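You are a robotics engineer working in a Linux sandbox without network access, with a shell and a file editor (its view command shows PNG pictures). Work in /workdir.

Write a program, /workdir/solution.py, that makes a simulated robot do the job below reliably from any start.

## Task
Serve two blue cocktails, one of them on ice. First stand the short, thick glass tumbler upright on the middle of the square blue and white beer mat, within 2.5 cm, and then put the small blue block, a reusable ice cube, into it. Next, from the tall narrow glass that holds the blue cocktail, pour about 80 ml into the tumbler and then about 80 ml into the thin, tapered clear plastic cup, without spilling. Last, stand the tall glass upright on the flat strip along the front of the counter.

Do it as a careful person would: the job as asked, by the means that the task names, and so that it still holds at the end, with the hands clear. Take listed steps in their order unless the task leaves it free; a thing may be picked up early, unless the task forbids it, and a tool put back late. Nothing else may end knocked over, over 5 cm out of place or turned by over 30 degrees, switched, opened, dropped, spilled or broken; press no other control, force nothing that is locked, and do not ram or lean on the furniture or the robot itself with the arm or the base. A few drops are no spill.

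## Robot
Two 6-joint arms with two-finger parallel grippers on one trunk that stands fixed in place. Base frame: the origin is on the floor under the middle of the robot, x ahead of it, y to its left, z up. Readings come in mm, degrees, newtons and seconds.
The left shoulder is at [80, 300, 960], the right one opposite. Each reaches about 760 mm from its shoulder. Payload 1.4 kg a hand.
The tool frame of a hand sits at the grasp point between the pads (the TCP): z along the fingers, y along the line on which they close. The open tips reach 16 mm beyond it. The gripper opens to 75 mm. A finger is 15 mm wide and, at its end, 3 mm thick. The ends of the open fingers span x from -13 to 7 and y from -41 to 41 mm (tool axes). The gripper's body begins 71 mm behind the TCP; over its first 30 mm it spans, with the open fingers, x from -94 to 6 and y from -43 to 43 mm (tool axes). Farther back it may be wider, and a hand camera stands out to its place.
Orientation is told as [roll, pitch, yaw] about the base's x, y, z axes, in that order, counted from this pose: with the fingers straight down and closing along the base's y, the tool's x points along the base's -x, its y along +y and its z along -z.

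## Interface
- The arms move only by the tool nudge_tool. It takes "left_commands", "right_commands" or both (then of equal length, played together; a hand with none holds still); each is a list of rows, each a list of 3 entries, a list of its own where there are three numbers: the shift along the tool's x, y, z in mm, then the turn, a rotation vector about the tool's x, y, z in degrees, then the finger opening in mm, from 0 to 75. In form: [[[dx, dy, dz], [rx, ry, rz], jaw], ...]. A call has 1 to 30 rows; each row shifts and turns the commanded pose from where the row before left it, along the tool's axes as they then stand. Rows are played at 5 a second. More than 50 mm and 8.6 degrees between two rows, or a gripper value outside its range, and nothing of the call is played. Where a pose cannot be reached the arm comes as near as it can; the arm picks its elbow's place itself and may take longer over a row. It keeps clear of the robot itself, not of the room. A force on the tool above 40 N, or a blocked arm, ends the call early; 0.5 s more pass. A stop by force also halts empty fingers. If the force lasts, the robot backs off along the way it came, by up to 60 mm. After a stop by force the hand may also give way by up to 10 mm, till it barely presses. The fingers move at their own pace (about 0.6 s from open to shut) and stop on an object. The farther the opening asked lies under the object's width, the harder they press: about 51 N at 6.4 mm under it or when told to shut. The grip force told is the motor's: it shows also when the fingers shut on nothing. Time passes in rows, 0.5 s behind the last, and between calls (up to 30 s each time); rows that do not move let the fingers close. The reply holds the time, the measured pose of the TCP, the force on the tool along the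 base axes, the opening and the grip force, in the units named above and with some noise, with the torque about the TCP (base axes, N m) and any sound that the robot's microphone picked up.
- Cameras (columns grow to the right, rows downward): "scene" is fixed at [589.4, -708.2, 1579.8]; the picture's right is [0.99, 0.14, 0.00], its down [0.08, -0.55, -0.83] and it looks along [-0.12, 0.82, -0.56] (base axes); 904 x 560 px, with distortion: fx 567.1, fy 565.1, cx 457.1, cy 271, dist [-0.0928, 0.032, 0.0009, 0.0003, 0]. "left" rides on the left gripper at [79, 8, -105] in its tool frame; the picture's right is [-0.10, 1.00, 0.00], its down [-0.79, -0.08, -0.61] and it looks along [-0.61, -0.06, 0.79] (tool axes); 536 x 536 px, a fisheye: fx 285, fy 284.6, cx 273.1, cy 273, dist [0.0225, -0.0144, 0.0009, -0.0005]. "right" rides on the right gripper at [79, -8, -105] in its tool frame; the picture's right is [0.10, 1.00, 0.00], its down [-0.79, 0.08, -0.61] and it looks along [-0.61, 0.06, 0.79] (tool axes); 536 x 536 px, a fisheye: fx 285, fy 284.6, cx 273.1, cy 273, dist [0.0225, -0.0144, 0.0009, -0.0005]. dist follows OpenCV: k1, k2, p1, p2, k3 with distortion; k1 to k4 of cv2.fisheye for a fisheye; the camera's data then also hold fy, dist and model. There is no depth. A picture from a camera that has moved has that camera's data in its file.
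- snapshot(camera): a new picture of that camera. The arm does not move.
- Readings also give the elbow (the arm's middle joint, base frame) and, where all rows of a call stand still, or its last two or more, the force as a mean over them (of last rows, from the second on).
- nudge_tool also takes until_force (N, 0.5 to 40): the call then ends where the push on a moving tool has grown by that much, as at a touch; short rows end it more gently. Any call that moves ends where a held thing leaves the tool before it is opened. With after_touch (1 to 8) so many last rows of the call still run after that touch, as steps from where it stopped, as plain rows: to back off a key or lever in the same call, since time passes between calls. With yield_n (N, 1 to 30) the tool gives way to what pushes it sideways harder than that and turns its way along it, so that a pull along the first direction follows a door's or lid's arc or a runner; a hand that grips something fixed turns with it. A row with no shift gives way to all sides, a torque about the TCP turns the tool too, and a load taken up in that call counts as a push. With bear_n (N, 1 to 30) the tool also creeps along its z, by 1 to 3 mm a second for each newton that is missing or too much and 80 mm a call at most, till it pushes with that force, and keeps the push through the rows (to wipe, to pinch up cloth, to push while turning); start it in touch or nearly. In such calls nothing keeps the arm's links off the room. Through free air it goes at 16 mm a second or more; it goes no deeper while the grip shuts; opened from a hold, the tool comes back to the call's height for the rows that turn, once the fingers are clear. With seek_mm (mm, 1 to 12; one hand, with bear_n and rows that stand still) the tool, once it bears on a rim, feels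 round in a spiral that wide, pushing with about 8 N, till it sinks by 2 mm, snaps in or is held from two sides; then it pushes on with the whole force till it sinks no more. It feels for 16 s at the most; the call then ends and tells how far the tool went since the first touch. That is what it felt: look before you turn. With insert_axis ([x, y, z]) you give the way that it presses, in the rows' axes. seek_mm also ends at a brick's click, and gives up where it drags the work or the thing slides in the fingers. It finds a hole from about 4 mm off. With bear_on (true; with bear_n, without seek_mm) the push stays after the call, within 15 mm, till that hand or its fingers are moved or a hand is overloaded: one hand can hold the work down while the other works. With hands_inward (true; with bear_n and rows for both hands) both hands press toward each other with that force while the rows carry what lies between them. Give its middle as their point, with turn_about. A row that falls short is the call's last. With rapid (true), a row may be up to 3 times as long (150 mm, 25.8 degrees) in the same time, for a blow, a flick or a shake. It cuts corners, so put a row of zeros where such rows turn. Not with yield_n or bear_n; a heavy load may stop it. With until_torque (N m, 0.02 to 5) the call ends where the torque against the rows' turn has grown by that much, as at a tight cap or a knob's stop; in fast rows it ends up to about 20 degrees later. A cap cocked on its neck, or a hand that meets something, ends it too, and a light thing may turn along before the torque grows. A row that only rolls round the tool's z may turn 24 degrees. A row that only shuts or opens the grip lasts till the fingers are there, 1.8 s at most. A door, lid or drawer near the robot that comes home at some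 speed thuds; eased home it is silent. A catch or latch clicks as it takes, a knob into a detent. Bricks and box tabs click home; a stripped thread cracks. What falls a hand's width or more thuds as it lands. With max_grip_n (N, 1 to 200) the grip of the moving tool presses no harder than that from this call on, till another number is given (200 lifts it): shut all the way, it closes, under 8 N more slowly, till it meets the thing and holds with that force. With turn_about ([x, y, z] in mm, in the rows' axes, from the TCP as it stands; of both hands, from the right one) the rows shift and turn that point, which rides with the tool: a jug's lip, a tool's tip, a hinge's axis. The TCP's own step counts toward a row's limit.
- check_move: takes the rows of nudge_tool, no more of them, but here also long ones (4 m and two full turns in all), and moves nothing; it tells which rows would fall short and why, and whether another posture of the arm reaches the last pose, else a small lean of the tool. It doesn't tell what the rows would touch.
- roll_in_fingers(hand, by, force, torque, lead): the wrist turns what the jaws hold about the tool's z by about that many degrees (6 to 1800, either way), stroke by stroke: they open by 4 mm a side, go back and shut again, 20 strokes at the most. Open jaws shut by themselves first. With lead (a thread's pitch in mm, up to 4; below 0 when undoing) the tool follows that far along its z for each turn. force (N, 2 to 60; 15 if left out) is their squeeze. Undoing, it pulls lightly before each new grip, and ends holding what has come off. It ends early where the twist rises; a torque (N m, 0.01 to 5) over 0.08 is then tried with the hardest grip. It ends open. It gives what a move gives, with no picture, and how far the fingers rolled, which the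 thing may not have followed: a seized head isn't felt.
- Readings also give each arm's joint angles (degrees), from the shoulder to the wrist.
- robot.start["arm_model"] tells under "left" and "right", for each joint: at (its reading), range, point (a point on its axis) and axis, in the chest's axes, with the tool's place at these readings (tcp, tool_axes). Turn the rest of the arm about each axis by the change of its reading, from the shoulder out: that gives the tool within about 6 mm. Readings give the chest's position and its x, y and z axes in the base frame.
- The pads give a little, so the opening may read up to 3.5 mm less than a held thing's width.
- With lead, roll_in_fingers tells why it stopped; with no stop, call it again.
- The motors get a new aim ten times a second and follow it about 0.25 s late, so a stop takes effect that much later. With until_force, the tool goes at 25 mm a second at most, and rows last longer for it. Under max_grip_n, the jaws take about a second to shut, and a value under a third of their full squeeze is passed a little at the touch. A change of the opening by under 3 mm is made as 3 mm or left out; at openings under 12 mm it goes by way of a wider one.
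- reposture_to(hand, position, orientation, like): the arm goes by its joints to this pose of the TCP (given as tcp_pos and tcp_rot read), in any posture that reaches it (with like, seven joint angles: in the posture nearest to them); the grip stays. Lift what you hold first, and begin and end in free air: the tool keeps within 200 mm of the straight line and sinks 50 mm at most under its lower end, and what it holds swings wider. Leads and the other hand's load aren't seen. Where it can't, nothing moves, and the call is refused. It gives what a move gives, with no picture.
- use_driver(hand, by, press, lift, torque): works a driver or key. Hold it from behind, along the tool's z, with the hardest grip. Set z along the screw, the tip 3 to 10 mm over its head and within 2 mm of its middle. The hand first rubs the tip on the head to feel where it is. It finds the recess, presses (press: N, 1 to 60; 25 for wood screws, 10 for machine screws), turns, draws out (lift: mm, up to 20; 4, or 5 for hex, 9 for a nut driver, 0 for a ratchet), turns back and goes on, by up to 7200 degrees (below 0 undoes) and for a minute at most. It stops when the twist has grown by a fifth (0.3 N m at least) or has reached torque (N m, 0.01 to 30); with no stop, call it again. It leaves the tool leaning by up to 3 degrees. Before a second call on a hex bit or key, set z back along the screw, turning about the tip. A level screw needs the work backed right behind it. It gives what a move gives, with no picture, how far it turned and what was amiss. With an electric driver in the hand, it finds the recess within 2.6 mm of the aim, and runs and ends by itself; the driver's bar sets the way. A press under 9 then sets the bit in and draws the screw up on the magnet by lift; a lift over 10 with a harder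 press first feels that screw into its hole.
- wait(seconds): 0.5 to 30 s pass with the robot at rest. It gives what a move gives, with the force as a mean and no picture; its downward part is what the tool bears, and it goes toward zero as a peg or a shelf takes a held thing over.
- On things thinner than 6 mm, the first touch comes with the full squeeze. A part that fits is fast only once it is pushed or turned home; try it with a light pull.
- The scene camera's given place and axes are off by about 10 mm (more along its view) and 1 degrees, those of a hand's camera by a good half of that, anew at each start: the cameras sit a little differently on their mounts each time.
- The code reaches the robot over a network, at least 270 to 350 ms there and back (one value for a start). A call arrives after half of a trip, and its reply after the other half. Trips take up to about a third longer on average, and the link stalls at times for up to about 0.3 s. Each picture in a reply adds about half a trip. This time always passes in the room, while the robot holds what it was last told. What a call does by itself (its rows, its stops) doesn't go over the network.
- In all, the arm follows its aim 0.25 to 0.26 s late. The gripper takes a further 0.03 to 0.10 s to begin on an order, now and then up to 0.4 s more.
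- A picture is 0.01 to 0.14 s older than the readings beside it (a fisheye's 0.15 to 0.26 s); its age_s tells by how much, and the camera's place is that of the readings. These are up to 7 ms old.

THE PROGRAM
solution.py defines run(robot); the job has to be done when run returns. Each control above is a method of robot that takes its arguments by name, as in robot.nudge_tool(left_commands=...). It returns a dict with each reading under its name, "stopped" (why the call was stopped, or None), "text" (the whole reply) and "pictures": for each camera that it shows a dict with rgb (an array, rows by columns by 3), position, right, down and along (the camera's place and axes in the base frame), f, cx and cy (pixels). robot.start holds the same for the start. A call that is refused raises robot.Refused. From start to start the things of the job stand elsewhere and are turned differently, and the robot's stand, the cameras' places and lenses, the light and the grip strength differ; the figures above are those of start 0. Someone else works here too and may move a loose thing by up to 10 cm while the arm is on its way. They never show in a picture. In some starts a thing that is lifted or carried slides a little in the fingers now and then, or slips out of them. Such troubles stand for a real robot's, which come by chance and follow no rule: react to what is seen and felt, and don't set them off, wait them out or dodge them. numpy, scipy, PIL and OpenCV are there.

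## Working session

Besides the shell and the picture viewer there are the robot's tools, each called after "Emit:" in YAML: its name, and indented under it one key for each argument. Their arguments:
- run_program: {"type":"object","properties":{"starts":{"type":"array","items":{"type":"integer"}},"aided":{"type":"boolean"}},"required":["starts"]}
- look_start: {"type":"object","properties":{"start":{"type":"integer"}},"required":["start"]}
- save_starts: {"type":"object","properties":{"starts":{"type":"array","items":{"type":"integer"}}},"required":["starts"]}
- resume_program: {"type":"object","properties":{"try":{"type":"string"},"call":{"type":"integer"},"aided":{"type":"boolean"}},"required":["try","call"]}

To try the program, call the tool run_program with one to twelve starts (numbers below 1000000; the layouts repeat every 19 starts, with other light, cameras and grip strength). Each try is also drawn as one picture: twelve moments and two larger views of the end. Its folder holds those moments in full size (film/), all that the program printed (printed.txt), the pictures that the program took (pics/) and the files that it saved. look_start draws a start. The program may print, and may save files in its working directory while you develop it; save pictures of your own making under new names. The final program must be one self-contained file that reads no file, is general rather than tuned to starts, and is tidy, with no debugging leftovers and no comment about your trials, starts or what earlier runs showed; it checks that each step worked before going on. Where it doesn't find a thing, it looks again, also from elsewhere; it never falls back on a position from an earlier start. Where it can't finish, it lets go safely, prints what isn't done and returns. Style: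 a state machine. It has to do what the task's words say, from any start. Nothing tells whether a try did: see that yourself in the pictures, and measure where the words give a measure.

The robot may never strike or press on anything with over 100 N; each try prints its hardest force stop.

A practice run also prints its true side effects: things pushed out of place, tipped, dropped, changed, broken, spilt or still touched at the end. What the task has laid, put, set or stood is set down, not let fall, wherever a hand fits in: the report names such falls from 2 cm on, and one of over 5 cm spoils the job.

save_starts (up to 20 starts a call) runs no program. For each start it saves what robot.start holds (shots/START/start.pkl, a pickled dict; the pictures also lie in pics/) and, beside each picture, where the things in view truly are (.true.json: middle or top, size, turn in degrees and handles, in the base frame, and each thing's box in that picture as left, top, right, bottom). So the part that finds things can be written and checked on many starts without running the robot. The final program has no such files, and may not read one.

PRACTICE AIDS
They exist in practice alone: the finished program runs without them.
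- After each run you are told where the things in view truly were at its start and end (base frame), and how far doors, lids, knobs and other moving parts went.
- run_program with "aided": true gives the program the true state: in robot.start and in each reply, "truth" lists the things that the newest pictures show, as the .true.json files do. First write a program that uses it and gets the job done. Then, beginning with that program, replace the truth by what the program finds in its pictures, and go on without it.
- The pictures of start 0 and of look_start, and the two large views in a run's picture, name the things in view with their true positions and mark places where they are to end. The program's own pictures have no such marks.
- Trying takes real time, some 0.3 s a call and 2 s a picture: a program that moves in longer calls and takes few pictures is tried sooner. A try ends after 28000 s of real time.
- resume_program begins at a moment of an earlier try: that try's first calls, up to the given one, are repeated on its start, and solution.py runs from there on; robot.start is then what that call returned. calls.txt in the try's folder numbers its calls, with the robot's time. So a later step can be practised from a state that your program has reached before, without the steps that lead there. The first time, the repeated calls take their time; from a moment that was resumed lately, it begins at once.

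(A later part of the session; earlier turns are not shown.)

```bash
cd /workdir && cat src/c_shapes.py src/d_fingers.py
```

```text
# ---------------------------------------------------------------- shapes and their outlines

class Shape:
    """A thing standing on the counter. Its place is (x, y, z of its foot, yaw)."""

    channel = "dark"
    line_width = 0.0      # width of the line that is traced; 0 for a step edge
    contrast = 0.1        # a response of this size counts as clearly seen
    radius = height = foot = weight = 0.0
    lowest_view = 20.0    # the least angle from above at which a hand's camera can measure it
    farthest_view = 460.0
    yaws, yaw_play = (0.0,), 0.001
    slack = 2.0           # pixels by which a searched place may miss the line

    def outline(self, eye):
        """Points and tangents of the outline, in the thing's own axes, seen from `eye`."""
        raise NotImplementedError

    def hull(self):
        """Points on an upright cylinder around the thing, in its own axes."""
        angles, heights = combinations(np.arange(12) * 30.0, np.linspace(0, self.height, 2 + int(self.height / 40)))
        return self.radius * heading(angles) + heights[:, None] * UP

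    def flank(self, view, place):
        """Pixels from the middle of the traced line to its clear background."""
        return 0.5 * self.line_width / view.pixel_size(place[:3] + self.height * UP) + 1.6 if self.line_width else 1.0

    def response(self, before, here, after):
        return here - (before + after) / 2 if self.line_width else before - after

    def clearness(self, before, here, after):
        strength = here - np.maximum(before, after) if self.line_width else before - after
        return np.clip(strength / self.contrast, 0, 1)

    def marks(self, view, pixels, normals, traced):
        """How surely the outline shows at each of its fitted pixels."""
        return traced

    def measurable(self, view, places):
        """Whether a camera is near and high enough for measuring the thing at some places."""
        rays = view.position - places[..., :3] - self.height * UP
        steep = unit(rays)[..., 2] > np.sin(np.radians(self.lowest_view - 2))
        return steep & (np.linalg.norm(rays, axis=-1) < self.farthest_view) | (not view.fisheye)

    def reaches(self, view, place):
        """How far to look for the outline in each round of a fit, in pixels."""
        return (8, 5, 3, 2, 1.5) if view.fisheye else (3, 2, 1.5)

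    def scores(self, view, places):
        return line_scores(view, self, places, self.slack)

    def candidates(self, view, region, heights, count=5):
        """The most promising and mutually distinct places in a region."""
        step = 1.6 * self.slack * view.pixel_size(at_height(region.mean(0), heights[0] + self.height))
        places = np.stack(combinations(*(np.arange(*span, step) for span in region.T), heights, self.yaws), 1)
        places = places[view.sees(view.project(places[:, :3] + self.height * UP)) & self.measurable(view, places)]
        if not len(places):
            return []
        scores, best = self.scores(view, places), []
        for _ in range(count):
            best.append(places[np.argmax(scores)])
            scores[np.linalg.norm(places[:, :3] - best[-1][:3], axis=1) < 9] = -1
        return best


class Vessel(Shape):
    """A glass or cup, recognised by the dark ring of its rim."""

    def __init__(self, radius, height, ring, line_width, contrast, foot=0.0, weight=0.0):
        self.radius, self.height, self.ring, self.foot, self.weight = radius, height, ring, foot, weight
        self.line_width, self.contrast = line_width, contrast

    def outline(self, eye, count=72):
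        angles = np.arange(count) * 360.0 / count
        return self.ring * heading(angles) + (self.height - 0.5) * UP, heading(angles + 90)


class Cup(Vessel):
    """The plastic cup. Its thin rim shows dark or bright, and it may stand in the bright collar of a carrier."""

    slack, lowest_view, farthest_view = 0.8, 22.0, 380.0

    def __init__(self):
        super().__init__(radius=41.0, height=75.0, ring=41.0, line_width=1.2, contrast=0.05, foot=-5.0)
        self.collar = Vessel(radius=34.0, height=4.0, ring=33.5, line_width=4.0, contrast=0.05)
        self.collar.channel = "bright"

    def response(self, before, here, after):
        return np.abs(here - (before + after) / 2)

    def clearness(self, before, here, after):
        strength = np.maximum(here - np.maximum(before, after), 0.7 * (np.minimum(before, after) - here))
        return np.clip(strength / self.contrast, 0, 1)

    def marks(self, view, pixels, normals, traced):
        """Only a thin dark line that lies right on the ring counts, and best so on an even ground."""
        steps = np.arange(-20, 21) / 4
        profile = profiles(view, self, pixels, normals, steps, np.arange(-3, 4))
        before, here, after = profile[:, 1:26], profile[:, 8:33], profile[:, 15:40]
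        best = np.arange(len(pixels)), np.argmax(here - (before + after) / 2, 1)
        marks = (np.abs(best[1] - 12) <= 3) * np.clip((here - np.maximum(before, after))[best] / 0.02, 0, 1)
        return (0.12 + marks * np.where(np.abs(profile[:, 0] - profile[:, -1]) < 0.15, 1, 0.5)) * view.sees(pixels)

    def scores(self, view, places):
        return line_scores(view, self, places, self.slack) + 0.5 * line_scores(view, self.collar, places, 1.5)


class Mat(Shape):
    """The beer mat, recognised by its printed blue frame."""

    channel, line_width, contrast = "blue", 5.0, 0.12
    radius, height, frame = 66.0, 2.0, 39.3
    yaws, yaw_play, slack = np.arange(8) * 11.25, 30.0, 3.5

    def outline(self, eye):
        out = heading(np.repeat(np.arange(4) * 90.0, 12))
        along = np.cross(UP, out)
        return self.frame * out + np.tile(np.linspace(-31, 31, 12), 4)[:, None] * along + self.height * UP, along


class Cube(Shape):
    """The ice cube, recognised by its blue silhouette."""

    channel, contrast = "not red", 0.12
    radius, height, half, rounding = 32.0, 45.0, 22.5, 2.3
    yaw_play, weight, lowest_view = 30.0, 0.8, 10.0

    def outline(self, eye):
        middle, core = self.half * UP, self.half - self.rounding
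        points, tangents = [], []
        for i, j in itertools.combinations(range(3), 2):
            for a, b in itertools.product((-1, 1), repeat=2):
                first, second = a * np.eye(3)[i], b * np.eye(3)[j]
                facing = [(eye - middle) @ n > self.half for n in (first, second)]
                if facing[0] == facing[1]:
                    continue
                along, edge = np.cross(first, second), middle + core * (first + second)
                out = unit(np.cross(along, edge - eye))
                if out @ (first + second) < 0:
                    along, out = -along, -out
                points.append(edge + self.rounding * out + np.linspace(-18, 18, 12)[:, None] * along)
                tangents.append(np.tile(-along, (12, 1)))
        return np.concatenate(points), np.concatenate(tangents)

    def candidates(self, view, region, heights, count=3):
        """Places under the blue patches that are nearest in size to the cube, each at several yaws."""
        blue = cv2.morphologyEx((view.channels["blue"] > 0.17) * view.usable, cv2.MORPH_OPEN, np.ones((7, 7)))
        _, _, stats, middles = cv2.connectedComponentsWithStats(blue)
        patches = []
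        for area, ray in zip(stats[1:, 4], view.rays(middles[1:])):
            middle = view.position + ray * (heights.mean() + self.half - view.position[2]) / ray[2]
            misfit = abs(np.log(area * view.pixel_size(middle) ** 2 / 3000))
            if ray[2] < 0 and misfit < 1.2 and np.all((region[0] < middle[:2]) & (middle[:2] < region[1])):
                patches.append((misfit, *middle))
        return [np.array([x, y, z - self.half, yaw]) for _, x, y, z in sorted(patches)[:count] for yaw in (0, 30, 60)]

    def hull(self):
        return np.stack(combinations(*[np.linspace(-self.half, self.half, 3)] * 3), 1) + self.half * UP

    def reaches(self, view, place):
        return (14, 8, 4, 2, 1.5) if view.fisheye else (5, 3, 2, 1.5)


TUMBLER = Vessel(radius=40.0, height=92.0, ring=38.8, line_width=2.8, contrast=0.15, weight=2.6)
GLASS = Vessel(radius=32.0, height=150.0, ring=31.0, line_width=2.0, contrast=0.15, weight=5.2)
CUP, MAT, CUBE = Cup(), Mat(), Cube()
SHAPES = {"mat": MAT, "cube": CUBE, "glass": GLASS, "tumbler": TUMBLER, "cup": CUP}


def profiles(view, shape, pixels, normals, steps, spread=(-1, 0, 1)):
    """The picture across an outline at each of its pixels, averaged a little way along it."""
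    path = pixels[:, None] + steps[None, :, None] * normals[:, None]
    return np.mean([sample(view.channels[shape.channel], path + k * across(normals)[:, None]) for k in spread], 0)


def trace(view, shape, pixels, normals, reach, flank):
    """For each outline point: the offset along its normal to the best line or edge, and how clear that is."""
    side = int(round(2 * flank))
    steps = np.arange(-int(2 * reach) - 2 * side - 1, int(2 * reach) + 2 * side + 2) / 2
    profile = profiles(view, shape, pixels, normals, steps)
    triple, steps = (profile[:, :-2 * side], profile[:, side:-side], profile[:, 2 * side:]), steps[side:-side]
    response, clearness = shape.response(*triple), shape.clearness(*triple)
    merit = response * (0.3 + clearness) * (1 - 0.3 * (steps / (reach + 1)) ** 2)
    best = np.arange(len(pixels)), side + np.argmax(merit[:, side:-side], 1)
    near = np.abs(steps - steps[best[1], None]) <= side / 2 + 0.5
    mass = near * (np.maximum(response - 0.4 * response[best][:, None], 0) + 1e-9)
    return mass @ steps / mass.sum(1), clearness[best] * view.sees(pixels)


def solve(residuals, start, weights, spread, centre, scale):
    """Robust least squares; each unknown is also drawn to `centre`. Returns the unknowns and their covariance."""
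    x = np.array(start, float)
    for _ in range(4):
        r = residuals(x)
        slope = np.stack([(residuals(x + 0.01 * e) - r) / 0.01 for e in np.eye(len(x))], 1)
        w = weights / (1 + (r / scale) ** 2) ** 2 / scale ** 2
        covariance = np.linalg.inv(slope.T @ (slope * w[:, None]) + np.diag(spread ** -2.0))
        x -= covariance @ (slope.T @ (w * r) + (x - centre) * spread ** -2.0)
    return x, covariance


class Sighting(NamedTuple):
    place: np.ndarray        # x, y, z of the foot, yaw
    tilt: np.ndarray         # seeming tilt about x and y
    covariance: np.ndarray   # of x, y, z and the tilt
    score: float             # share of the visible outline that was found


def fit(view, shape, place, reaches):
    """Fits a shape's outline to a picture. It may seem raised and tilted, as from a camera whose pose is off."""
    x = np.r_[place, 0.0, 0.0]
    centre, spread = x.copy(), np.array([50, 50, 20, shape.yaw_play, view.tilt_play, view.tilt_play], float)
    hub = shape.height * UP

    def frame(x):
        return turn([x[4], x[5], 0]) @ turn([0, 0, x[3]])

    def pixels_for(local, x):
        return view.project((local - hub) @ frame(x).T + hub + x[:3])

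    for reach in reaches:
        local, tangents = shape.outline((view.position - x[:3] - hub) @ frame(x) + hub)
        pixels = pixels_for(local, x)
        normals = across(pixels_for(local + 0.1 * tangents, x) - pixels)
        offsets, weights = trace(view, shape, pixels, normals, reach, shape.flank(view, x))
        targets = pixels + offsets[:, None] * normals

        def residuals(x):
            return dot(pixels_for(local, x) - targets, normals)

        x, covariance = solve(residuals, x, weights, spread, centre, 0.5 + 0.3 * reach)
    marks = shape.marks(view, pixels_for(local, x), normals, weights * (np.abs(residuals(x)) < 1.0))
    score = marks.sum() / max(np.sum(view.sees(pixels)), 0.7 * len(pixels))
    return Sighting(x[:4], x[4:], np.delete(np.delete(covariance, 3, 0), 3, 1), float(score))


def line_maps(view, shape, flank, slack, window):
    """How clearly a line runs through each pixel of a window, for twelve directions."""
    (left, top), (right, bottom) = window
    image = view.channels[shape.channel][top:bottom, left:right]
    maps = []

    def shifted(picture, by):
        return cv2.warpAffine(picture, np.float32([[1, 0, by[0]], [0, 1, by[1]]]), picture.shape[::-1],
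                              borderMode=cv2.BORDER_REPLICATE)

    for normal in heading(np.arange(12) * 15.0)[:, :2]:
        along = 1.3 * np.array([normal[1], -normal[0]])
        smooth = (image + shifted(image, along) + shifted(image, -along)) / 3
        ridge = shape.clearness(shifted(smooth, -flank * normal), smooth, shifted(smooth, flank * normal))
        maps.append(np.max([shifted(ridge, k * normal) for k in np.linspace(-slack, slack, 2 * int(slack) + 3)], 0))
    return np.stack(maps) * view.usable[top:bottom, left:right]


def line_scores(view, shape, places, slack):
    """How much of a shape that is drawn in lines shows at each of many places."""
    local, tangents = (part[::2].astype(np.float32) for part in shape.outline(None))
    forward, left = (heading(places[:, 3:] + k).astype(np.float32) for k in (0, 90))
    pixels = view.project(places[:, None, :3].astype(np.float32) + local[:, :1] * forward + local[:, 1:2] * left
                          + local[:, 2:] * UP.astype(np.float32))
    along = np.roll(pixels, -1, 1) - np.roll(pixels, 1, 1)
    direction = np.rint(np.degrees(np.arctan2(along[..., 0], -along[..., 1])) / 15).astype(int) % 12
    index = np.clip(np.rint(pixels).astype(int), 0, view.size - 1)
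    window = np.maximum(index.min((0, 1)) - 8, 0), np.minimum(index.max((0, 1)) + 8, view.size)
    maps = line_maps(view, shape, shape.flank(view, np.median(places, 0)), slack, window)
    index -= window[0]
    return maps[direction, index[..., 1], index[..., 0]].mean(1)


def find(view, shape, region, lifts, leeway, expected=None):
    """Sightings of an upright shape within a region ((x, y) to (x, y)) or at an expected place, the best first.

    It is sought at the given `lifts` above its true height, and may turn out to seem `leeway` above or below it.
    """
    level = COUNTER + shape.foot
    places = shape.candidates(view, np.array(region, float), level + np.array(lifts, float))
    if expected is not None:
        places.append(expected)
    sightings = [fit(view, shape, place, shape.reaches(view, place)) for place in places]
    return sorted((s for s in sightings
                   if abs(s.place[2] - level) < leeway and np.hypot(*s.tilt) < 11 and shape.measurable(view, s.place)),
                  key=lambda s: 0.15 * abs(s.place[2] - level) / leeway - s.score)


# ---------------------------------------------------------------- the gripper's own shape

# The outline of one finger as its camera sees it: x, y from the pad, z in tool axes.
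FINGER_EDGE = np.array([[6, 21.7, -45], [6, 7.4, -10.8], [6, 2.7, 16], [6, 0, 16], [-6.7, 0, 16], [-35.8, 0, -25]])
FINGER = np.array([[x, y, z] for z, wide, thick in ((16, -7, 3), (2, -17, 5.5), (-11, -26, 7.5), (-25, -42, 13),
                                                    (-48, -90, 23), (-71, -94, 25))
                   for x in (6, (6 + wide) / 2, wide) for y in (0, thick)], float)
PALM = np.stack(combinations(np.linspace(-94, 8, 5), np.linspace(-48, 48, 5), (-62, -101)), 1)
# Balls (x, y, z, radius) around the gripper's motor, the camera and the camera's bracket.
BALLS = np.array([[-44, 0, -120, 40], [-44, 0, -160, 42], [79, 0, -105, 18], [50, 0, -117, 14], [20, 0, -128, 14]], float)
MIRROR = np.array([1, -1, 1])


class Silhouette(Shape):
    channel, contrast = "shade", 0.25


def both_fingers(points, opening):
    points = points + [0, opening / 2, 0]
    return np.concatenate([points, points * MIRROR])


def find_mount(view, opening):
    """How a hand's camera is shifted and turned on its mount, from the fingers in a view posed in tool axes.

    Also returns the share of the fingers' outline that was found.
    """
    counts = (10, 6, 2, 4, 10)
    edges = list(zip(FINGER_EDGE, FINGER_EDGE[1:], counts))
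    points = both_fingers(np.concatenate([np.linspace(a, b, n + 2)[1:-1] for a, b, n in edges]), opening)
    tangents = np.concatenate([np.tile(unit(b - a), (n, 1)) for a, b, n in edges])
    tangents = np.concatenate([tangents, -tangents * MIRROR])

    def pixels_for(x, points=points):
        return view.lens((points - view.position - x[:3]) @ view.axes @ turn(x[3:]))

    x = np.zeros(6)
    normals = across(pixels_for(x, points + 0.1 * tangents) - pixels_for(x))
    shifts = np.stack(combinations(*[np.arange(-16, 16.1, 2)] * 3), 1)
    pixels, dark = view.lens((points - view.position - shifts[:, None]) @ view.axes), view.channels["dark"]
    steps = sample(dark, pixels - 2.5 * normals) - sample(dark, pixels + 2.5 * normals)
    x[:3] = shifts[np.argmax(np.clip(steps, -0.5, 0.5).mean(1))]
    for reach in (5, 3, 2):
        pixels = pixels_for(x)
        offsets, weights = trace(view, Silhouette(), pixels, normals, reach, 1.0)
        targets = pixels + offsets[:, None] * normals

        def residuals(x):
            return dot(pixels_for(x) - targets, normals)

        x, _ = solve(residuals, x, weights, np.array([6, 6, 6, 0.4, 0.4, 0.4]), np.zeros(6), 0.5 + 0.3 * reach)
    return x[:3], turn(x[3:]), float(np.mean(weights * (np.abs(residuals(x)) < 1.0)))
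```

```bash
cd /workdir && cat src/e_arm.py src/f_hand.py src/g_map.py
```

```text
# ---------------------------------------------------------------- arms

class Arm:
    """Closed-form kinematics of one arm, for many tool poses at once."""

    STIFFNESS = np.array([80.0, 80.0, 90.0, 10.0, 10.0, 10.0]) * 1000   # N mm per radian, of each joint

    def __init__(self, model, chest, side):
        joints = [i for i, axis in enumerate(model["axis"]) if np.any(axis)]
        points, axes = np.array(model["point"])[joints] + chest, np.array(model["axis"])[joints]
        wrist = points[4] + axes[4] * ((points[5] - points[4]) @ axes[4])
        tcp, tool = np.array(model["tcp"]) + chest, np.array(model["tool_axes"]).T
        self.side = side
        self.base = at_height(points[0], points[1][2])
        self.links = np.linalg.norm(np.diff([self.base, points[1], points[2], points[3], wrist], axis=0), axis=1)
        self.wrist = (wrist - tcp) @ tool
        self.limits = np.array(model["range"], float)[joints]
        self.zero = np.zeros(6)
        self.zero = np.array(model["at"])[joints] - self.posture(tcp, tool)[0]
        self.limits[2, 0] = self.zero[2] + 12   # keeps the elbow from straightening

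    def posture(self, position, axes):
        """Joint angles, points on the joints' axes, and those axes. Too far a pose gives a stretched arm."""
        offset, upper, fore, drop = self.links
        wrist = position + axes @ self.wrist
        out = unit((wrist - self.base) * [1, 1, 0])
        left, finger, closing = np.cross(UP, out), axes[..., 2], axes[..., 1]
        down = unit(finger - left * dot(finger, left)[..., None])
        shoulder, bend = self.base + offset * out, wrist - drop * down
        span = np.linalg.norm(bend - shoulder, axis=-1)

        def from_vertical(vector):
            return np.arctan2(dot(vector, out), vector[..., 2]) % (2 * np.pi)

        def corner(a, b, opposite):
            return np.arccos(np.clip((a * a + b * b - opposite * opposite) / (2 * a * b), -1, 1))

        lean, flex = from_vertical(bend - shoulder) - corner(upper, span, fore), np.pi - corner(upper, fore, span)
        elbow = shoulder + upper * (np.sin(lean)[..., None] * out + np.cos(lean)[..., None] * UP)
        hinge = np.cross(down, left)
        angles = np.degrees(np.stack([
            -self.side * np.arctan2(out[..., 1], out[..., 0]), lean, flex, from_vertical(down) - lean - flex,
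            self.side * np.arcsin(np.clip(dot(finger, left), -1, 1)),
            -self.side * np.arctan2(dot(closing, hinge), dot(closing, np.cross(hinge, finger)))], -1))
        points = np.stack([self.base + 0 * wrist, shoulder, elbow, bend, wrist, wrist], -2)
        lines = np.stack([-self.side * UP + 0 * wrist, left, left, left, self.side * hinge, -self.side * finger], -2)
        return angles + self.zero, points, lines

    def ease(self, angles):
        """How far joint angles lie inside the arm's range; below 0 they are out of reach."""
        return np.minimum(angles - self.limits[:, 0], self.limits[:, 1] - angles).min(-1)

    def pose(self, angles):
        """Position and axes of the tool at these joint angles."""
        offset, upper, fore, drop = self.links
        swing, lean, flex, bend, fold, roll = np.moveaxis(np.radians(angles - self.zero)[..., None], -2, 0)
        out = heading(-self.side * np.degrees(swing[..., 0]))
        left = np.cross(UP, out)
        first, second, down = (np.sin(a) * out + np.cos(a) * UP for a in (lean, lean + flex, lean + flex + bend))
        finger, hinge = np.cos(fold) * down + np.sin(self.side * fold) * left, np.cross(down, left)
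        closing = np.cos(roll) * np.cross(hinge, finger) - np.sin(self.side * roll) * hinge
        axes = np.stack([np.cross(closing, finger), closing, finger], -1)
        return self.base + offset * out + upper * first + fore * second + drop * down - axes @ self.wrist, axes

    def give(self, position, axes, weight, centre):
        """How far each joint gives way under a weight (N) that hangs at `centre` (tool axes)."""
        _, points, lines = self.posture(position, axes)
        levers = np.cross(lines, (position + axes @ centre)[..., None, :] - points)[..., 2]
        return np.degrees(-np.asarray(weight)[..., None] * levers / self.STIFFNESS)


# ---------------------------------------------------------------- hands

def blend(poses, marks, at):
    """Poses in between a list of poses that are reached at the given marks."""
    positions, axes = (np.array(part) for part in zip(*poses))
    leg = np.clip(np.searchsorted(marks, at) - 1, 0, len(poses) - 2)
    share = ((at - marks[leg]) / (marks[leg + 1] - marks[leg]))[:, None]
    turns = Rotation.from_matrix(np.swapaxes(axes[:-1], 1, 2) @ axes[1:]).as_rotvec()
    return (positions[leg] + share * (positions[leg + 1] - positions[leg]),
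            axes[leg] @ Rotation.from_rotvec(share * turns[leg]).as_matrix())


def timing(poses, speed, rate):
    """When each of a list of poses is reached, at `speed` mm and `rate` degrees a unit of time."""
    legs = [max(np.linalg.norm(b[0] - a[0]) / speed, np.linalg.norm(turn_vector(a[1].T @ b[1])) / rate, 1e-6)
            for a, b in zip(poses, poses[1:])]
    return np.r_[0, np.cumsum(legs)]


def raised(pose, by):
    return pose[0] + by * UP, pose[1]


class Load(NamedTuple):
    """A thing in the fingers."""
    name: str
    foot: np.ndarray   # the middle of its foot, in tool axes
    axes: np.ndarray   # its own axes, in tool axes
    pitch: float       # the tool's pitch at which it is about upright
    width: float       # the opening as read on it

    def hull(self):
        return posed(SHAPES[self.name].hull(), self.foot, self.axes)

    def centre(self):
        return self.foot + 0.36 * SHAPES[self.name].height * self.axes[:, 2]


class Hand:
    """One arm with its gripper and camera. Poses are true ones; the arm's flaws are made up for in here.

    Its offsets are the true joint angles less the read ones, followed by a shift of the whole arm.
    """

    ROW = 0.2   # seconds
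    doubt = np.diag([1.0, 1.0, 1.2, 3.0, 3.0, 2.5, 5.0, 5.0, 4.0]) ** 2
    noise = np.array([1.5, 1.5, 0.6])

    def __init__(self, robot, name, side):
        self.robot, self.name, self.side, self.reading = robot, name, side, robot.start
        self.arm = Arm(robot.start["arm_model"][name], np.array(robot.start["chest position"]), side)
        self.offsets = np.zeros(9)
        self.trim = np.zeros(6)   # joint angles that are added to the command against friction
        self.load, self.weight, self.centre = None, 0.0, np.zeros(3)
        self.opening = 75.0
        self.aim = self.command = position, axes = self.read_pose()
        self.blank = view = View(robot.start["pictures"][name])
        self.stated_mount = self.mount = (view.position - position) @ axes, axes.T @ view.axes

    # -- where it is

    def read_pose(self):
        rotation = Rotation.from_euler("xyz", self.reading[self.name + "_tcp_rot"], degrees=True)
        return np.array(self.reading[self.name + "_tcp_pos"], float), rotation.as_matrix() @ FINGERS_DOWN

    def true_pose(self, read, offsets):
        position, axes = self.arm.pose(self.arm.posture(*read)[0] + offsets[:6])
        return position + offsets[6:], axes

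    def pose(self):
        return self.true_pose(self.read_pose(), self.offsets)

    def angles(self, positions, axes):
        """The joint angles that are read at true poses."""
        return self.arm.posture(positions - self.offsets[6:], axes)[0] - self.offsets[:6]

    def correct(self, offsets):
        self.aim = self.true_pose(self.arm.pose(self.angles(*self.aim)), offsets)
        self.offsets = offsets

    def width(self):
        return self.reading[self.name + "_grip_width"]

    def error(self):
        """Shift and turn from where the tool is to where it should be."""
        position, axes = self.pose()
        return self.aim[0] - position, turn_vector(self.aim[1] @ axes.T)

    # -- what it can do

    def ease(self, positions, axes, load):
        angles = self.angles(positions, axes)
        if load:
            angles = angles - self.arm.give(positions, axes, SHAPES[load.name].weight, load.centre())
        return self.arm.ease(angles)

    def body(self, positions, axes, opening):
        """Middles and radii of balls that stand for the gripper and the forearm, at many poses."""
        points = np.concatenate([both_fingers(FINGER, opening), PALM])
        joints = self.arm.posture(positions, axes)[1]
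        elbow, bend = joints[..., 2:3, :], joints[..., 3:4, :]
        forearm = elbow + np.linspace(0, 1, 5)[:, None] * (bend - elbow)
        middles = np.concatenate([posed(np.concatenate([points, BALLS[:, :3]]), positions, axes), forearm], -2)
        return middles, np.r_[np.zeros(len(points)), BALLS[:, 3], np.full(5, 45.0)]

    # -- moving

    def commands(self, positions, axes, weights, trims):
        return self.arm.pose(self.angles(positions, axes) + trims
                             - self.arm.give(positions, axes, weights, self.centre))

    def play(self, positions, axes):
        rows = []
        for position, frame in zip(positions, axes):
            last, last_frame = self.command
            rows.append([((position - last) @ last_frame).tolist(), turn_vector(last_frame.T @ frame).tolist(),
                         float(self.opening)])
            self.command = position, frame
        self.reading = self.robot.nudge_tool(**{self.name + "_commands": rows})
        trouble = self.reading["stopped"] or next((key for key in self.reading if "out of reach" in key), None)
        if trouble:
            self.aim, self.trim = self.pose(), np.zeros(6)
            self.command = self.commands(*self.aim, self.weight, self.trim)
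            raise Setback(f"the {self.name} hand was stopped: {trouble}")

    def move(self, poses, speed=150.0, rate=30.0, weight=None, trim=None):
        """Goes smoothly through poses while the borne weight and the trim change to the given ones."""
        poses = [self.aim, *poses]
        marks = timing(poses, speed * self.ROW, rate * self.ROW)
        weights = np.array([self.weight, self.weight if weight is None else weight])
        trims = np.array([self.trim, self.trim if trim is None else trim])
        length = max(marks[-1] + np.abs(trims[1] - trims[0]).max() / 2 + abs(weights[1] - weights[0]), 1.0)
        calls = int(np.ceil(length / 26))
        count = int(np.ceil(length / calls)) + 3
        paces = np.minimum(np.minimum(np.arange(count), np.arange(count)[::-1]) + 1, 4.0)
        for call in range(calls):
            shares = (call + np.cumsum(paces) / paces.sum()) / calls
            positions, axes = blend(poses, marks, shares * marks[-1])
            weight, trim = np.interp(shares, [0, 1], weights), trims[0] + shares[:, None] * (trims[1] - trims[0])
            self.play(*self.commands(positions, axes, weight, trim))
            self.aim, self.weight, self.trim = (positions[-1], axes[-1]), weight[-1], trim[-1]

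    def settle(self, shift=2.0, angle=1.5, tries=3):
        """Trims the command till the tool is at its aim."""
        for _ in range(tries):
            off, turned = self.error()
            if np.linalg.norm(off) < shift and np.linalg.norm(turned) < angle:
                break
            lag = self.angles(*self.aim) - self.angles(*self.pose())
            self.move([self.aim], trim=np.clip(self.trim + lag, -6, 6))

    def grip(self, opening):
        self.opening = opening
        self.play([self.command[0]], [self.command[1]])
        return self.width()

    # -- looking

    def camera(self, view, offsets):
        position, axes = self.true_pose(view.read_pose, offsets)
        return position + axes @ self.mount[0], axes @ self.mount[1]

    def pixels(self, points):
        """Where points given in tool axes show in the hand's pictures."""
        return self.blank.lens((points - self.mount[0]) @ self.mount[1])

    def masked(self, view, opening, load):
        """A copy of a view of this hand's camera in which the gripper and a load are left out."""
        view = copy.copy(view)
        view.usable = self.blank.usable.copy()
        parts = np.split(both_fingers(FINGER, opening), 2) + [PALM] + ([load.hull()] if load else [])
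        for part in parts:
            view.hide(self.pixels(part))
        return view

    def look(self):
        """A new view from the hand's camera."""
        view = View(self.robot.snapshot(camera=self.name)["pictures"][self.name])
        axes = view.axes @ self.stated_mount[1].T
        view.eye, view.read_pose = self, (view.position - axes @ self.stated_mount[0], axes)
        view.position, view.axes = self.camera(view, self.offsets)
        return self.masked(view, self.width(), self.load)

    def in_tool_axes(self, view):
        """A copy of a view of this hand's camera that is posed in tool axes and has nothing left out."""
        view = copy.copy(view)
        (view.position, view.axes), view.usable = self.mount, self.blank.usable.copy()
        return view

    def calibrate(self):
        """Finds how the camera sits on its mount. Returns whether the fingers showed well enough."""
        self.mount = self.stated_mount
        shift, twist, score = find_mount(self.in_tool_axes(self.look()), self.width())
        if score > 0.5:
            self.mount = self.mount[0] + shift, self.mount[1] @ twist
        return score > 0.5


# ---------------------------------------------------------------- where things stand

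class SceneCamera:
    """The fixed camera. Its offsets are a shift and a turn in its own axes."""

    doubt = np.diag([8.0, 8.0, 16.0, 0.7, 0.7, 0.7]) ** 2
    noise = np.array([2.0, 6.0, 30.0])   # beyond a fit's own: in any direction, along the ray, and in tilt

    def __init__(self, robot):
        self.robot, self.offsets = robot, np.zeros(6)

    def look(self):
        view = View(self.robot.snapshot(camera="scene")["pictures"]["scene"])
        view.eye, view.stated = self, (view.position, view.axes)
        view.position, view.axes = self.camera(view, self.offsets)
        return view

    def camera(self, view, offsets):
        position, axes = view.stated
        return position + axes @ offsets[:3], axes @ turn(offsets[3:])

    def correct(self, offsets):
        self.offsets = offsets


class Map:
    """A Kalman filter over the things' places and the offsets of each camera or of the arm that bears it."""

    def __init__(self, eyes):
        self.eyes, self.places = eyes, {}
        self.confirmed = set()   # the things that a hand's camera has seen, also those in a hand
        self.covariance = block_diag(*(eye.doubt for eye in eyes), np.eye(2 * len(SHAPES)))
        sizes = [len(eye.doubt) for eye in eyes] + [2] * len(SHAPES)
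        self.slots = dict(zip([*eyes, *SHAPES], np.split(np.arange(sum(sizes)), np.cumsum(sizes)[:-1])))

    def put(self, name, place, doubt):
        """Notes a thing's new place, known to about `doubt`."""
        slot = self.slots[name]
        self.covariance[slot] = self.covariance[:, slot] = 0
        self.covariance[slot, slot] = doubt ** 2
        self.places[name] = np.array([place[0], place[1], COUNTER + SHAPES[name].foot, place[3]])

    def forget(self, name):
        self.confirmed.discard(name)
        self.places.pop(name, None)

    def doubt(self, name):
        slot = self.slots[name]
        return float(np.sqrt(self.covariance[slot, slot].max()))

    def loosen(self, eye, share):
        """Allows for an arm's offsets having changed with its posture or load."""
        self.covariance[np.ix_(self.slots[eye], self.slots[eye])] += share ** 2 * eye.doubt

    def absorb(self, view, name, sighting):
        """Takes a sighting in and corrects the view's pose."""
        eye, hub = view.eye, SHAPES[name].height * UP
        position, axes = view.position, view.axes
        own = np.r_[self.slots[eye], self.slots[name]]
        ray = unit(sighting.place[:3] + hub - position)
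        noise = sighting.covariance + block_diag(
            eye.noise[0] ** 2 * np.eye(3) + eye.noise[1] ** 2 * np.outer(ray, ray), eye.noise[2] ** 2 * np.eye(2))

        def seeming(change):
            true_position, true_axes = eye.camera(view, eye.offsets + change[:-2])
            skew = axes @ true_axes.T
            top = self.places[name][:3] + np.r_[change[-2:], 0] + hub
            return np.r_[position + skew @ (top - true_position) - hub, turn_vector(skew)[:2]]

        for moved in (name not in self.places, True):
            if moved:
                self.put(name, sighting.place, 100.0)
            slope = np.zeros((5, len(self.covariance)))
            expected = seeming(np.zeros(len(own)))
            slope[:, own] = np.stack([(seeming(0.01 * e) - expected) / 0.01 for e in np.eye(len(own))], 1)
            surprise = np.r_[sighting.place[:3], sighting.tilt] - expected
            spread = slope @ self.covariance @ slope.T + noise
            if surprise @ np.linalg.solve(spread, surprise) < 18:
                gain = self.covariance @ slope.T @ np.linalg.inv(spread)
                self.apply(gain @ surprise)
                self.covariance -= gain @ spread @ gain.T
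                break
        view.position, view.axes = eye.camera(view, eye.offsets)
        self.places[name][3] = sighting.place[3] + turn_vector(view.axes @ axes.T)[2]

    def apply(self, change):
        for eye in self.eyes:
            eye.correct(eye.offsets + change[self.slots[eye]])
        for name, place in self.places.items():
            place[:2] += change[self.slots[name]]

    def top(self, name):
        return self.places[name][:3] + SHAPES[name].height * UP

    def floor(self):
        """The height above which it is safe to be anywhere, as a thing not yet seen may stand anywhere."""
        return COUNTER + max((shape.height for name, shape in SHAPES.items() if name not in self.confirmed), default=0)

    def gaps(self, points, ignore=()):
        """Distance of points from the things that stand on the counter."""
        gaps = np.full(points.shape[:-1], np.inf)
        for name in self.places.keys() - {"mat", *ignore}:
            x, y, z = self.top(name)
            aside = np.hypot(points[..., 0] - x, points[..., 1] - y) - SHAPES[name].radius - min(self.doubt(name), 15)
            above = points[..., 2] - z
            gaps = np.minimum(gaps, np.where((aside > 0) & (above > 0), np.hypot(aside, above), np.maximum(aside, above)))
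        return gaps
```

```bash
cd /workdir && cat src/h_plan.py src/i_level.py
```

```text
# ---------------------------------------------------------------- planning

GLASS_PITCH, GLASS_GRIP = 75.0, 88.0   # the tool's pitch on the tall glass, and the height at which it takes it
WEDGE = 17.5                           # the pitch at which a finger's two edges slope alike
LIFT = 30.0
OPENINGS = {"tumbler": 36.0, "cube": 62.0, "glass": 75.0}


class Grasp(NamedTuple):
    merit: float
    hand: Hand
    pose: tuple
    ready: tuple   # the pose from which it is approached
    load: Load


class Pour(NamedTuple):
    """A way to tip the tall glass over a vessel."""
    target: str
    direction: float   # the bearing in which the glass tips
    azimuth: float     # the fingers' bearing while it is upright

    def poses(self, world, load, tilts):
        """The tool's poses for some tilts. The lip stays short of the vessel's middle and clear of its rim."""
        rim, ahead, angles = world.top(self.target), heading(self.direction), np.radians(tilts)
        forward = np.interp(tilts, [0, 42], [-75, -11])
        height = np.maximum(np.interp(tilts, [0, 42, 55, 70, 80], [195, 58, 44, 33, 28]),
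                            COUNTER + 25 + GLASS.height * np.cos(angles) - rim[2])
        upright = attitude(self.azimuth, load.pitch)
        upright = Rotation.align_vectors([UP], [upright @ load.axes[:, 2]])[0].as_matrix() @ upright
        lip = load.foot + GLASS.height * load.axes[:, 2] + GLASS.ring * ahead @ upright
        axes = Rotation.from_rotvec(angles[:, None] * np.cross(UP, ahead)).as_matrix() @ upright
        return rim + forward[:, None] * ahead + height[:, None] * UP - axes @ lip, axes


def retreat(name, axes):
    """The way from a grasp to where the open fingers are well clear of the thing."""
    if name == "glass":
        return 10 * UP - 65 * np.cross(axes[..., 1], UP)
    return 60 * UP + 0 * axes[..., 1]


def grasp_poses(name, place, radial):
    """Positions, axes and pitches of the tool for the ways to take a thing, from about the bearing `radial`."""
    if name == "glass":
        azimuth, pitch = combinations(radial + np.arange(-60, 61, 7.5), [GLASS_PITCH])
        return place[:3] + GLASS_GRIP * UP + 0 * heading(azimuth), attitude(azimuth, pitch), pitch
    if name == "tumbler":   # pinched by its wall
        azimuth, pitch, side = combinations(radial + np.arange(-60, 61, 12), (25, 35, 45, 52, 60), (-1, 1))
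        depth, aside, reach = 2 + 22 * np.cos(np.radians(pitch)), 37.5 * side, 0.7
    else:                   # by its top, so that it can be lowered far into the tumbler
        azimuth, pitch = combinations(place[3] + np.arange(4) * 90, (17, 24, 30, 35, 40, 44, 48, 52, 56))
        depth, aside, reach = np.full(len(pitch), 10.0), 0 * pitch, 2.0
    ahead = np.minimum(reach * depth * np.tan(np.radians(pitch - WEDGE)), 12)
    tips = (place[:3] + (SHAPES[name].height - depth)[:, None] * UP + aside[:, None] * heading(azimuth + 90)
            + ahead[:, None] * heading(azimuth))
    axes = attitude(azimuth, pitch)
    return tips - 16 * axes[..., 2], axes, pitch


class Planner:
    """Chooses poses and ways that the arms can reach and that keep clear of everything on the map."""

    def __init__(self, world):
        self.world, self.random = world, np.random.default_rng(0)

    def clearance(self, hand, positions, axes, opening, load=None, ignore=()):
        middles, radii = hand.body(positions, axes, opening)
        if load:
            middles = np.concatenate([middles, posed(load.hull(), positions, axes)], -2)
            radii = np.r_[radii, np.zeros(len(load.hull()))]
        return (np.minimum(self.world.gaps(middles, ignore), middles[..., 2] - self.world.floor()) - radii).min(-1)

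    def comfort(self, hand, positions, axes, opening, load=None, ignore=(), standing=False):
        """How well the hand can take each pose: up to 10, and below 0 if it can't. A `standing` load is let be."""
        clearance = self.clearance(hand, positions, axes, opening, None if standing else load, ignore)
        return np.minimum(np.minimum(hand.ease(positions, axes, load) - 2, (clearance - 6) / 2), 10)

    def grasp(self, hands, name, onward):
        """The best grasp on a thing, or None. onward(hand, load) tells how comfortably the job can go on from it."""
        place, opening, best, known = self.world.places[name], OPENINGS[name], None, {}
        for hand in hands:
            positions, axes, pitches = grasp_poses(name, place, bearing(place[:3] - hand.arm.base))
            ready = positions + retreat(name, axes)
            comforts = np.min([self.comfort(hand, at, axes, opening, ignore=[name]) for at in (positions, ready)], 0)
            for i in np.flatnonzero(comforts > 0):
                load = Load(name, (place[:3] - positions[i]) @ axes[i], axes[i].T @ turn([0, 0, place[3]]),
                            pitches[i], 0.0)
                kind = (hand.name, *np.round(load.foot))
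                if kind not in known:
                    known[kind] = onward(hand, load)
                comfort = min(comforts[i], known[kind], hand.ease(positions[i] + LIFT * UP, axes[i], load) - 2)
                swing = np.linalg.norm(turn_vector(hand.aim[1].T @ axes[i]))
                merit = min(comfort, 6) + 0.2 * comfort - 0.2 * pitches[i] - 0.02 * swing
                if comfort > 0 and (best is None or merit > best.merit):
                    best = Grasp(merit, hand, (positions[i], axes[i]), (ready[i], axes[i]), load)
        return best

    def placing(self, hand, load, feet, ignore=()):
        """The best pose for standing a load with its foot at one of `feet`, and how comfortable that is."""
        which, swing = combinations(np.arange(len(feet)), np.arange(-70, 71, 7))
        feet, ignore = np.array(feet)[which.astype(int)], [load.name, *ignore]
        axes = attitude(bearing(feet - hand.arm.base) + swing, load.pitch)
        positions, opening = feet - axes @ load.foot, OPENINGS[load.name]
        comforts = np.min([self.comfort(hand, positions, axes, opening, load, ignore, standing=True),
                           self.comfort(hand, positions + LIFT * UP, axes, opening, load, ignore, standing=True),
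                           self.comfort(hand, positions + retreat(load.name, axes), axes, opening, None, ignore)], 0)
        turning = np.abs((bearing(axes[..., 1]) - bearing(hand.aim[1][:, 1]) + 180) % 360 - 180)
        i = np.argmax(comforts - 0.02 * np.abs(swing) - 0.02 * turning
                      - 0.01 * np.linalg.norm(positions - hand.aim[0], axis=1))
        return (positions[i], axes[i]), comforts[i]

    def free_spots(self, name, xs, ys):
        """The places of a grid on the counter where a thing would stand well clear of the others and the mat."""
        spots = np.stack(combinations(xs, ys, [COUNTER]), 1)
        gaps = np.minimum(self.world.gaps(spots, [name]),
                          np.linalg.norm(spots - self.world.places["mat"][:3], axis=1) - MAT.radius + 20)
        return spots[gaps > SHAPES[name].radius + 45]

    def pour(self, hand, load, target):
        """The best way to pour into a vessel, and how comfortable that is."""
        radial, tilts, best = bearing(self.world.top(target) - hand.arm.base), np.array([0, 15, 30, 42, 55, 70, 84]), None
        for swing, aside in zip(*combinations(np.arange(-60, 61, 10), (-76, -68, -60, 60, 68, 76))):
            pour = Pour(target, radial + swing + aside, radial + swing)
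            positions, axes = pour.poses(self.world, load, tilts)
            comfort = hand.ease(positions, axes, load).min() - 2
            if comfort > 0:
                others = self.clearance(hand, positions, axes, 62, load, ["glass", target])
                comfort = min(comfort, 10, (others.min() - 6) / 2)
            merit = comfort - 0.02 * abs(swing) - 0.1 * abs(abs(aside) - 66)
            if best is None or (comfort > 0, merit) > (best[2] > 0, best[0]):
                best = merit, pour, comfort
        return best[1:]

    def sights(self, hand, positions, axes, name, place):
        """For many poses of a hand: the share of a thing's outline in its camera's sight, how far and how steeply."""
        shape, frame = SHAPES[name], turn([0, 0, place[3]])
        eyes = positions + axes @ hand.mount[0]
        points = posed(shape.outline((eyes[0] - place[:3]) @ frame)[0][::5], place[:3], frame)
        seen = hand.masked(hand.blank, hand.opening, hand.load).sees(hand.pixels((points - positions[:, None]) @ axes))
        lines = points[:, None] + np.linspace(0.1, 0.9, 7)[:, None] * (eyes[:, None] - points)[:, :, None]
        seen &= self.world.gaps(lines, [name]).min(-1) > -6
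        rays = eyes - place[:3] - shape.height * UP
        distances = np.linalg.norm(rays, axis=1)
        return seen.mean(1), distances, np.degrees(np.arcsin(rays[:, 2] / distances))

    def vantage(self, hand, name, place, near, count=1200):
        """A pose, `near` itself if that will do, from which the hand's camera shows a thing well, and its cost."""
        shape, draw = SHAPES[name], self.random.uniform
        azimuth = bearing(place[:3] - hand.arm.base) + draw(-45, 45, count)
        axes = attitude(azimuth, hand.load.pitch if hand.load else draw(15, 65, count))
        steep = np.radians(draw(shape.lowest_view + 4, 65, count))[:, None]
        away = np.sin(steep) * UP - np.cos(steep) * heading(azimuth + draw(-35, 35, count))
        positions = place[:3] + shape.height * UP + draw(150, 420, count)[:, None] * away - axes @ hand.mount[0]
        positions, axes = np.concatenate([[near[0]], positions]), np.concatenate([[near[1]], axes])
        reached = hand.ease(positions, axes, hand.load) > 2
        if not reached.any():
            return None, np.inf
        positions, axes = positions[reached], axes[reached]
        travel = np.linalg.norm(positions - near[0], axis=1) / 120 + np.linalg.norm(axes - near[1], axis=(1, 2))
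        comforts = self.comfort(hand, positions, axes, hand.opening, hand.load)
        shares, distances, slopes = self.sights(hand, positions, axes, name, place)
        costs = (travel + np.maximum(distances - 220, 0) / 50 + np.maximum(shape.lowest_view + 12 - slopes, 0) / 6
                 + 4 * (1 - shares) - (comforts + 3 * (travel == 0)) / 4)
        costs[(comforts < 5 * (travel > 0)) | (shares < 0.55) | (slopes < shape.lowest_view)] = np.inf
        i = np.argmin(costs)
        return (positions[i], axes[i]), costs[i]

    def route(self, hand, goal, count=150):
        """Poses that lead the hand to `goal` within its reach and with room to spare."""
        start, draw = hand.aim, self.random.uniform
        frames = blend([start, goal], np.array([0.0, 1.0]), np.linspace(0, 1, 101))[1]
        marks = np.linspace(0, 3, 31)
        mixing = np.stack([np.interp(marks, np.arange(4), corner) for corner in np.eye(4)], 1)
        best = -np.inf, None
        for boldness in (0.0, 0.5, 1.0, 1.0, 1.5):
            n = count if boldness else 1
            shares = np.stack([np.zeros(n), draw(0, 0.4, n), draw(0.6, 1, n), np.ones(n)], 1)
            corners = start[0] + shares[..., None] * (goal[0] - start[0])
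            outward = unit((corners[:, 1:3] - hand.arm.base) * [1, 1, 0])
            corners[:, 1:3] += boldness * (draw(-10, 170, (n, 2, 1)) * UP + draw(-140, 60, (n, 2, 1)) * outward
                                           + draw(-50, 50, (n, 2, 1)) * np.cross(UP, outward))
            shares[:, 1:3] = np.clip(shares[:, 1:3] + boldness * draw(-0.4, 0.4, (n, 2)), 0, 1)
            positions, axes = mixing @ corners, frames[np.rint(100 * shares @ mixing.T).astype(int)]
            eases = hand.ease(positions, axes, hand.load)
            lengths = np.linalg.norm(np.diff(corners, axis=1), axis=2).sum(1)
            reached = np.flatnonzero(eases.min(1) > min(1, eases[0, 0] - 0.5))
            if not len(reached):
                continue
            clearances = self.clearance(hand, positions[reached], axes[reached], hand.opening, hand.load)
            ends = [np.minimum(clearances[:, [k]], 30) + 0.25 * np.linalg.norm(positions[reached] - pose[0], axis=2)
                    for k, pose in ((0, start), (-1, goal))]
            shortfalls = (np.minimum(np.minimum(*ends), 30) - clearances).max(1)
            merits = -shortfalls - 0.015 * lengths[reached]
            k = np.argmax(merits)
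            if merits[k] > best[0] and shortfalls[k] < 12:
                best = merits[k], [(positions[reached[k], j], axes[reached[k], j]) for j in (10, 20)]
                if shortfalls[k] < 3:
                    break
        if best[1] is None:
            raise Setback(f"the {hand.name} hand has no free way")
        return [*best[1], goal]


# ---------------------------------------------------------------- the tall glass in the fingers

GLASS_FLOOR = 13.0   # the thickness of its bottom
BORE = 29.0          # its mean inner radius


def volume_at(level):
    return np.pi * BORE ** 2 * (level - GLASS_FLOOR) / 1000


def brimming_tilt(volume):
    """The tilt at which the tall glass just holds a volume (ml)."""
    tilts, chords = np.linspace(89, 0, 357), np.linspace(-0.995, 0.995, 200)
    depths = GLASS.height - GLASS_FLOOR - BORE * (1 - chords) * np.tan(np.radians(tilts))[:, None]
    volumes = np.maximum(depths, 0) @ np.sqrt(1 - chords ** 2) * 0.02 * BORE ** 2 / 1000
    return float(np.interp(volume, volumes, tilts))


def wall(angles, heights):
    """Points on the outside of the tall glass, which widens a little towards its rim."""
    angles, heights = np.broadcast_arrays(np.asarray(angles, float), np.asarray(heights, float))
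    return np.interp(heights, [0, GLASS.height], [30.0, GLASS.radius])[..., None] * heading(angles) + heights[..., None] * UP


def disc_edges(eye, height, index, normal=UP):
    """Where the near and the far edge of a disc in the tall glass show on its wall, through matter of some index."""
    span, radius = np.radians(np.linspace(-55, 55, 28)), GLASS.ring
    away, level = np.hypot(eye[..., :1], eye[..., 1:2]), eye[..., 2:]
    distances = np.sqrt(away ** 2 + radius ** 2 - 2 * away * radius * np.cos(span))
    bend = np.arcsin(away * np.sin(span) / distances / index)
    angles = bearing(eye)[..., None] + np.degrees(span)
    near, far = (height - BORE * heading(a) @ normal / normal[2] for a in (angles, angles + 180 - 2 * np.degrees(bend)))
    return wall(angles, near), wall(angles, level + (far - level) / (1 + 2 * BORE * np.cos(bend) / index / distances))


def glass_curves(eye):
    """The edges of the tall glass's floor and foot, its rim and its sides, as seen from many places."""
    facing, half = bearing(eye)[:, None], np.degrees(np.arccos(GLASS.ring / np.hypot(eye[:, :1], eye[:, 1:2])))
    return np.stack([*disc_edges(eye, GLASS_FLOOR, 1.35), *disc_edges(eye, 0.0, 1.5),
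                     GLASS.ring * heading(facing + np.linspace(50, 300, 28)) + (GLASS.height - 0.5) * UP,
                     *(wall(facing + side * half, np.linspace(3, 140, 28)) for side in (-1, 1))], 1)


class CloseUp:
    """A view, posed in tool axes, of the tall glass in or between the fingers."""

    def __init__(self, view):
        self.view = view
        logs = np.log(cv2.GaussianBlur(view.rgb, (0, 0), 0.7) + 12)
        self.tint = cv2.GaussianBlur(logs @ np.float32([-1, 0.5, 0.5]), (0, 0), 0.8)
        right, down = (cv2.Sobel(logs, -1, *order, scale=1 / 8) for order in ((1, 0), (0, 1)))
        xx, xy, yy = (cv2.GaussianBlur((a * b).mean(2), (0, 0), 1.2) for a, b in ((right, right), (right, down), (down, down)))
        self.grain = np.array([xx - yy, 2 * xy]) / (xx + yy + 0.03 ** 2)

    def follow(self, curves, foot, axes):
        """For curves on the glass: how well an edge runs along each, and how much bluer it is below than above."""
        pixels = self.view.project(posed(curves, foot, axes).astype(np.float32))
        normals = across(np.gradient(pixels, axis=-2))
        x, y = np.moveaxis(normals, -1, 0)
        edges = sample(self.grain[0], pixels) * (x * x - y * y) + sample(self.grain[1], pixels) * 2 * x * y
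        steps = sample(self.tint, pixels + 2.5 * normals) - sample(self.tint, pixels - 2.5 * normals)
        return edges.mean(-1), np.clip(steps / 0.15, -1, 1).mean(-1)

    def locate(self, load, play, random):
        """The load as the picture shows it, and how well. `play` is how far it may be off: see `ways`."""
        closing, upright = np.eye(3)[1], load.axes[:, 2]
        ways = np.array([upright, np.cross(closing, upright), closing])   # three shifts; turns about the last two
        mean, spread = np.zeros(5), np.diag(play ** 2)
        for count in (3000, 1500, 800, 500, 500, 500, 500):
            guesses = random.multivariate_normal(mean, spread, count)
            turns = Rotation.from_rotvec(guesses[:, 3:] @ ways[1:], degrees=True).as_matrix()
            feet, axes = turns @ load.foot + guesses[:, :3] @ ways, turns @ load.axes
            eyes = np.einsum("ni,nij->nj", self.view.position - feet, axes)
            edges, steps = self.follow(glass_curves(eyes), feet[:, None], axes[:, None])
            scores = edges @ [0.12, 0.1, 0.13, 0.1, 0.25, 0.15, 0.15] - 0.3 * steps[:, 0]
            best = np.argsort(0.01 * np.sum((guesses / play) ** 2, 1) - scores)[:40]
            mean, spread = guesses[best].mean(0), 1.5 * np.cov(guesses[best].T) + np.diag((play / 60) ** 2)
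        k = best[0]
        self.last = guesses[k], edges[k], steps[k]
        return load._replace(foot=feet[k], axes=axes[k]), float(scores[k])

    def level_scores(self, load, up, levels):
        """How well the edges of the cocktail's surface show for each level."""
        eye, up, scores = (self.view.position - load.foot) @ load.axes, up @ load.axes, []
        for tilts in zip(*combinations(*[(-2.4, -1.2, 0, 1.2, 2.4)] * 2)):
            curves = np.stack(disc_edges(eye, levels[:, None], 1.35, turn([*tilts, 0]) @ up), 1)
            edges, steps = self.follow(curves, load.foot, load.axes)
            scores.append(edges @ [0.6, 0.4] + steps @ [0.4, 0.1] - 0.008 * np.sum(np.square(tilts)))
        return np.max(scores, 0)
```

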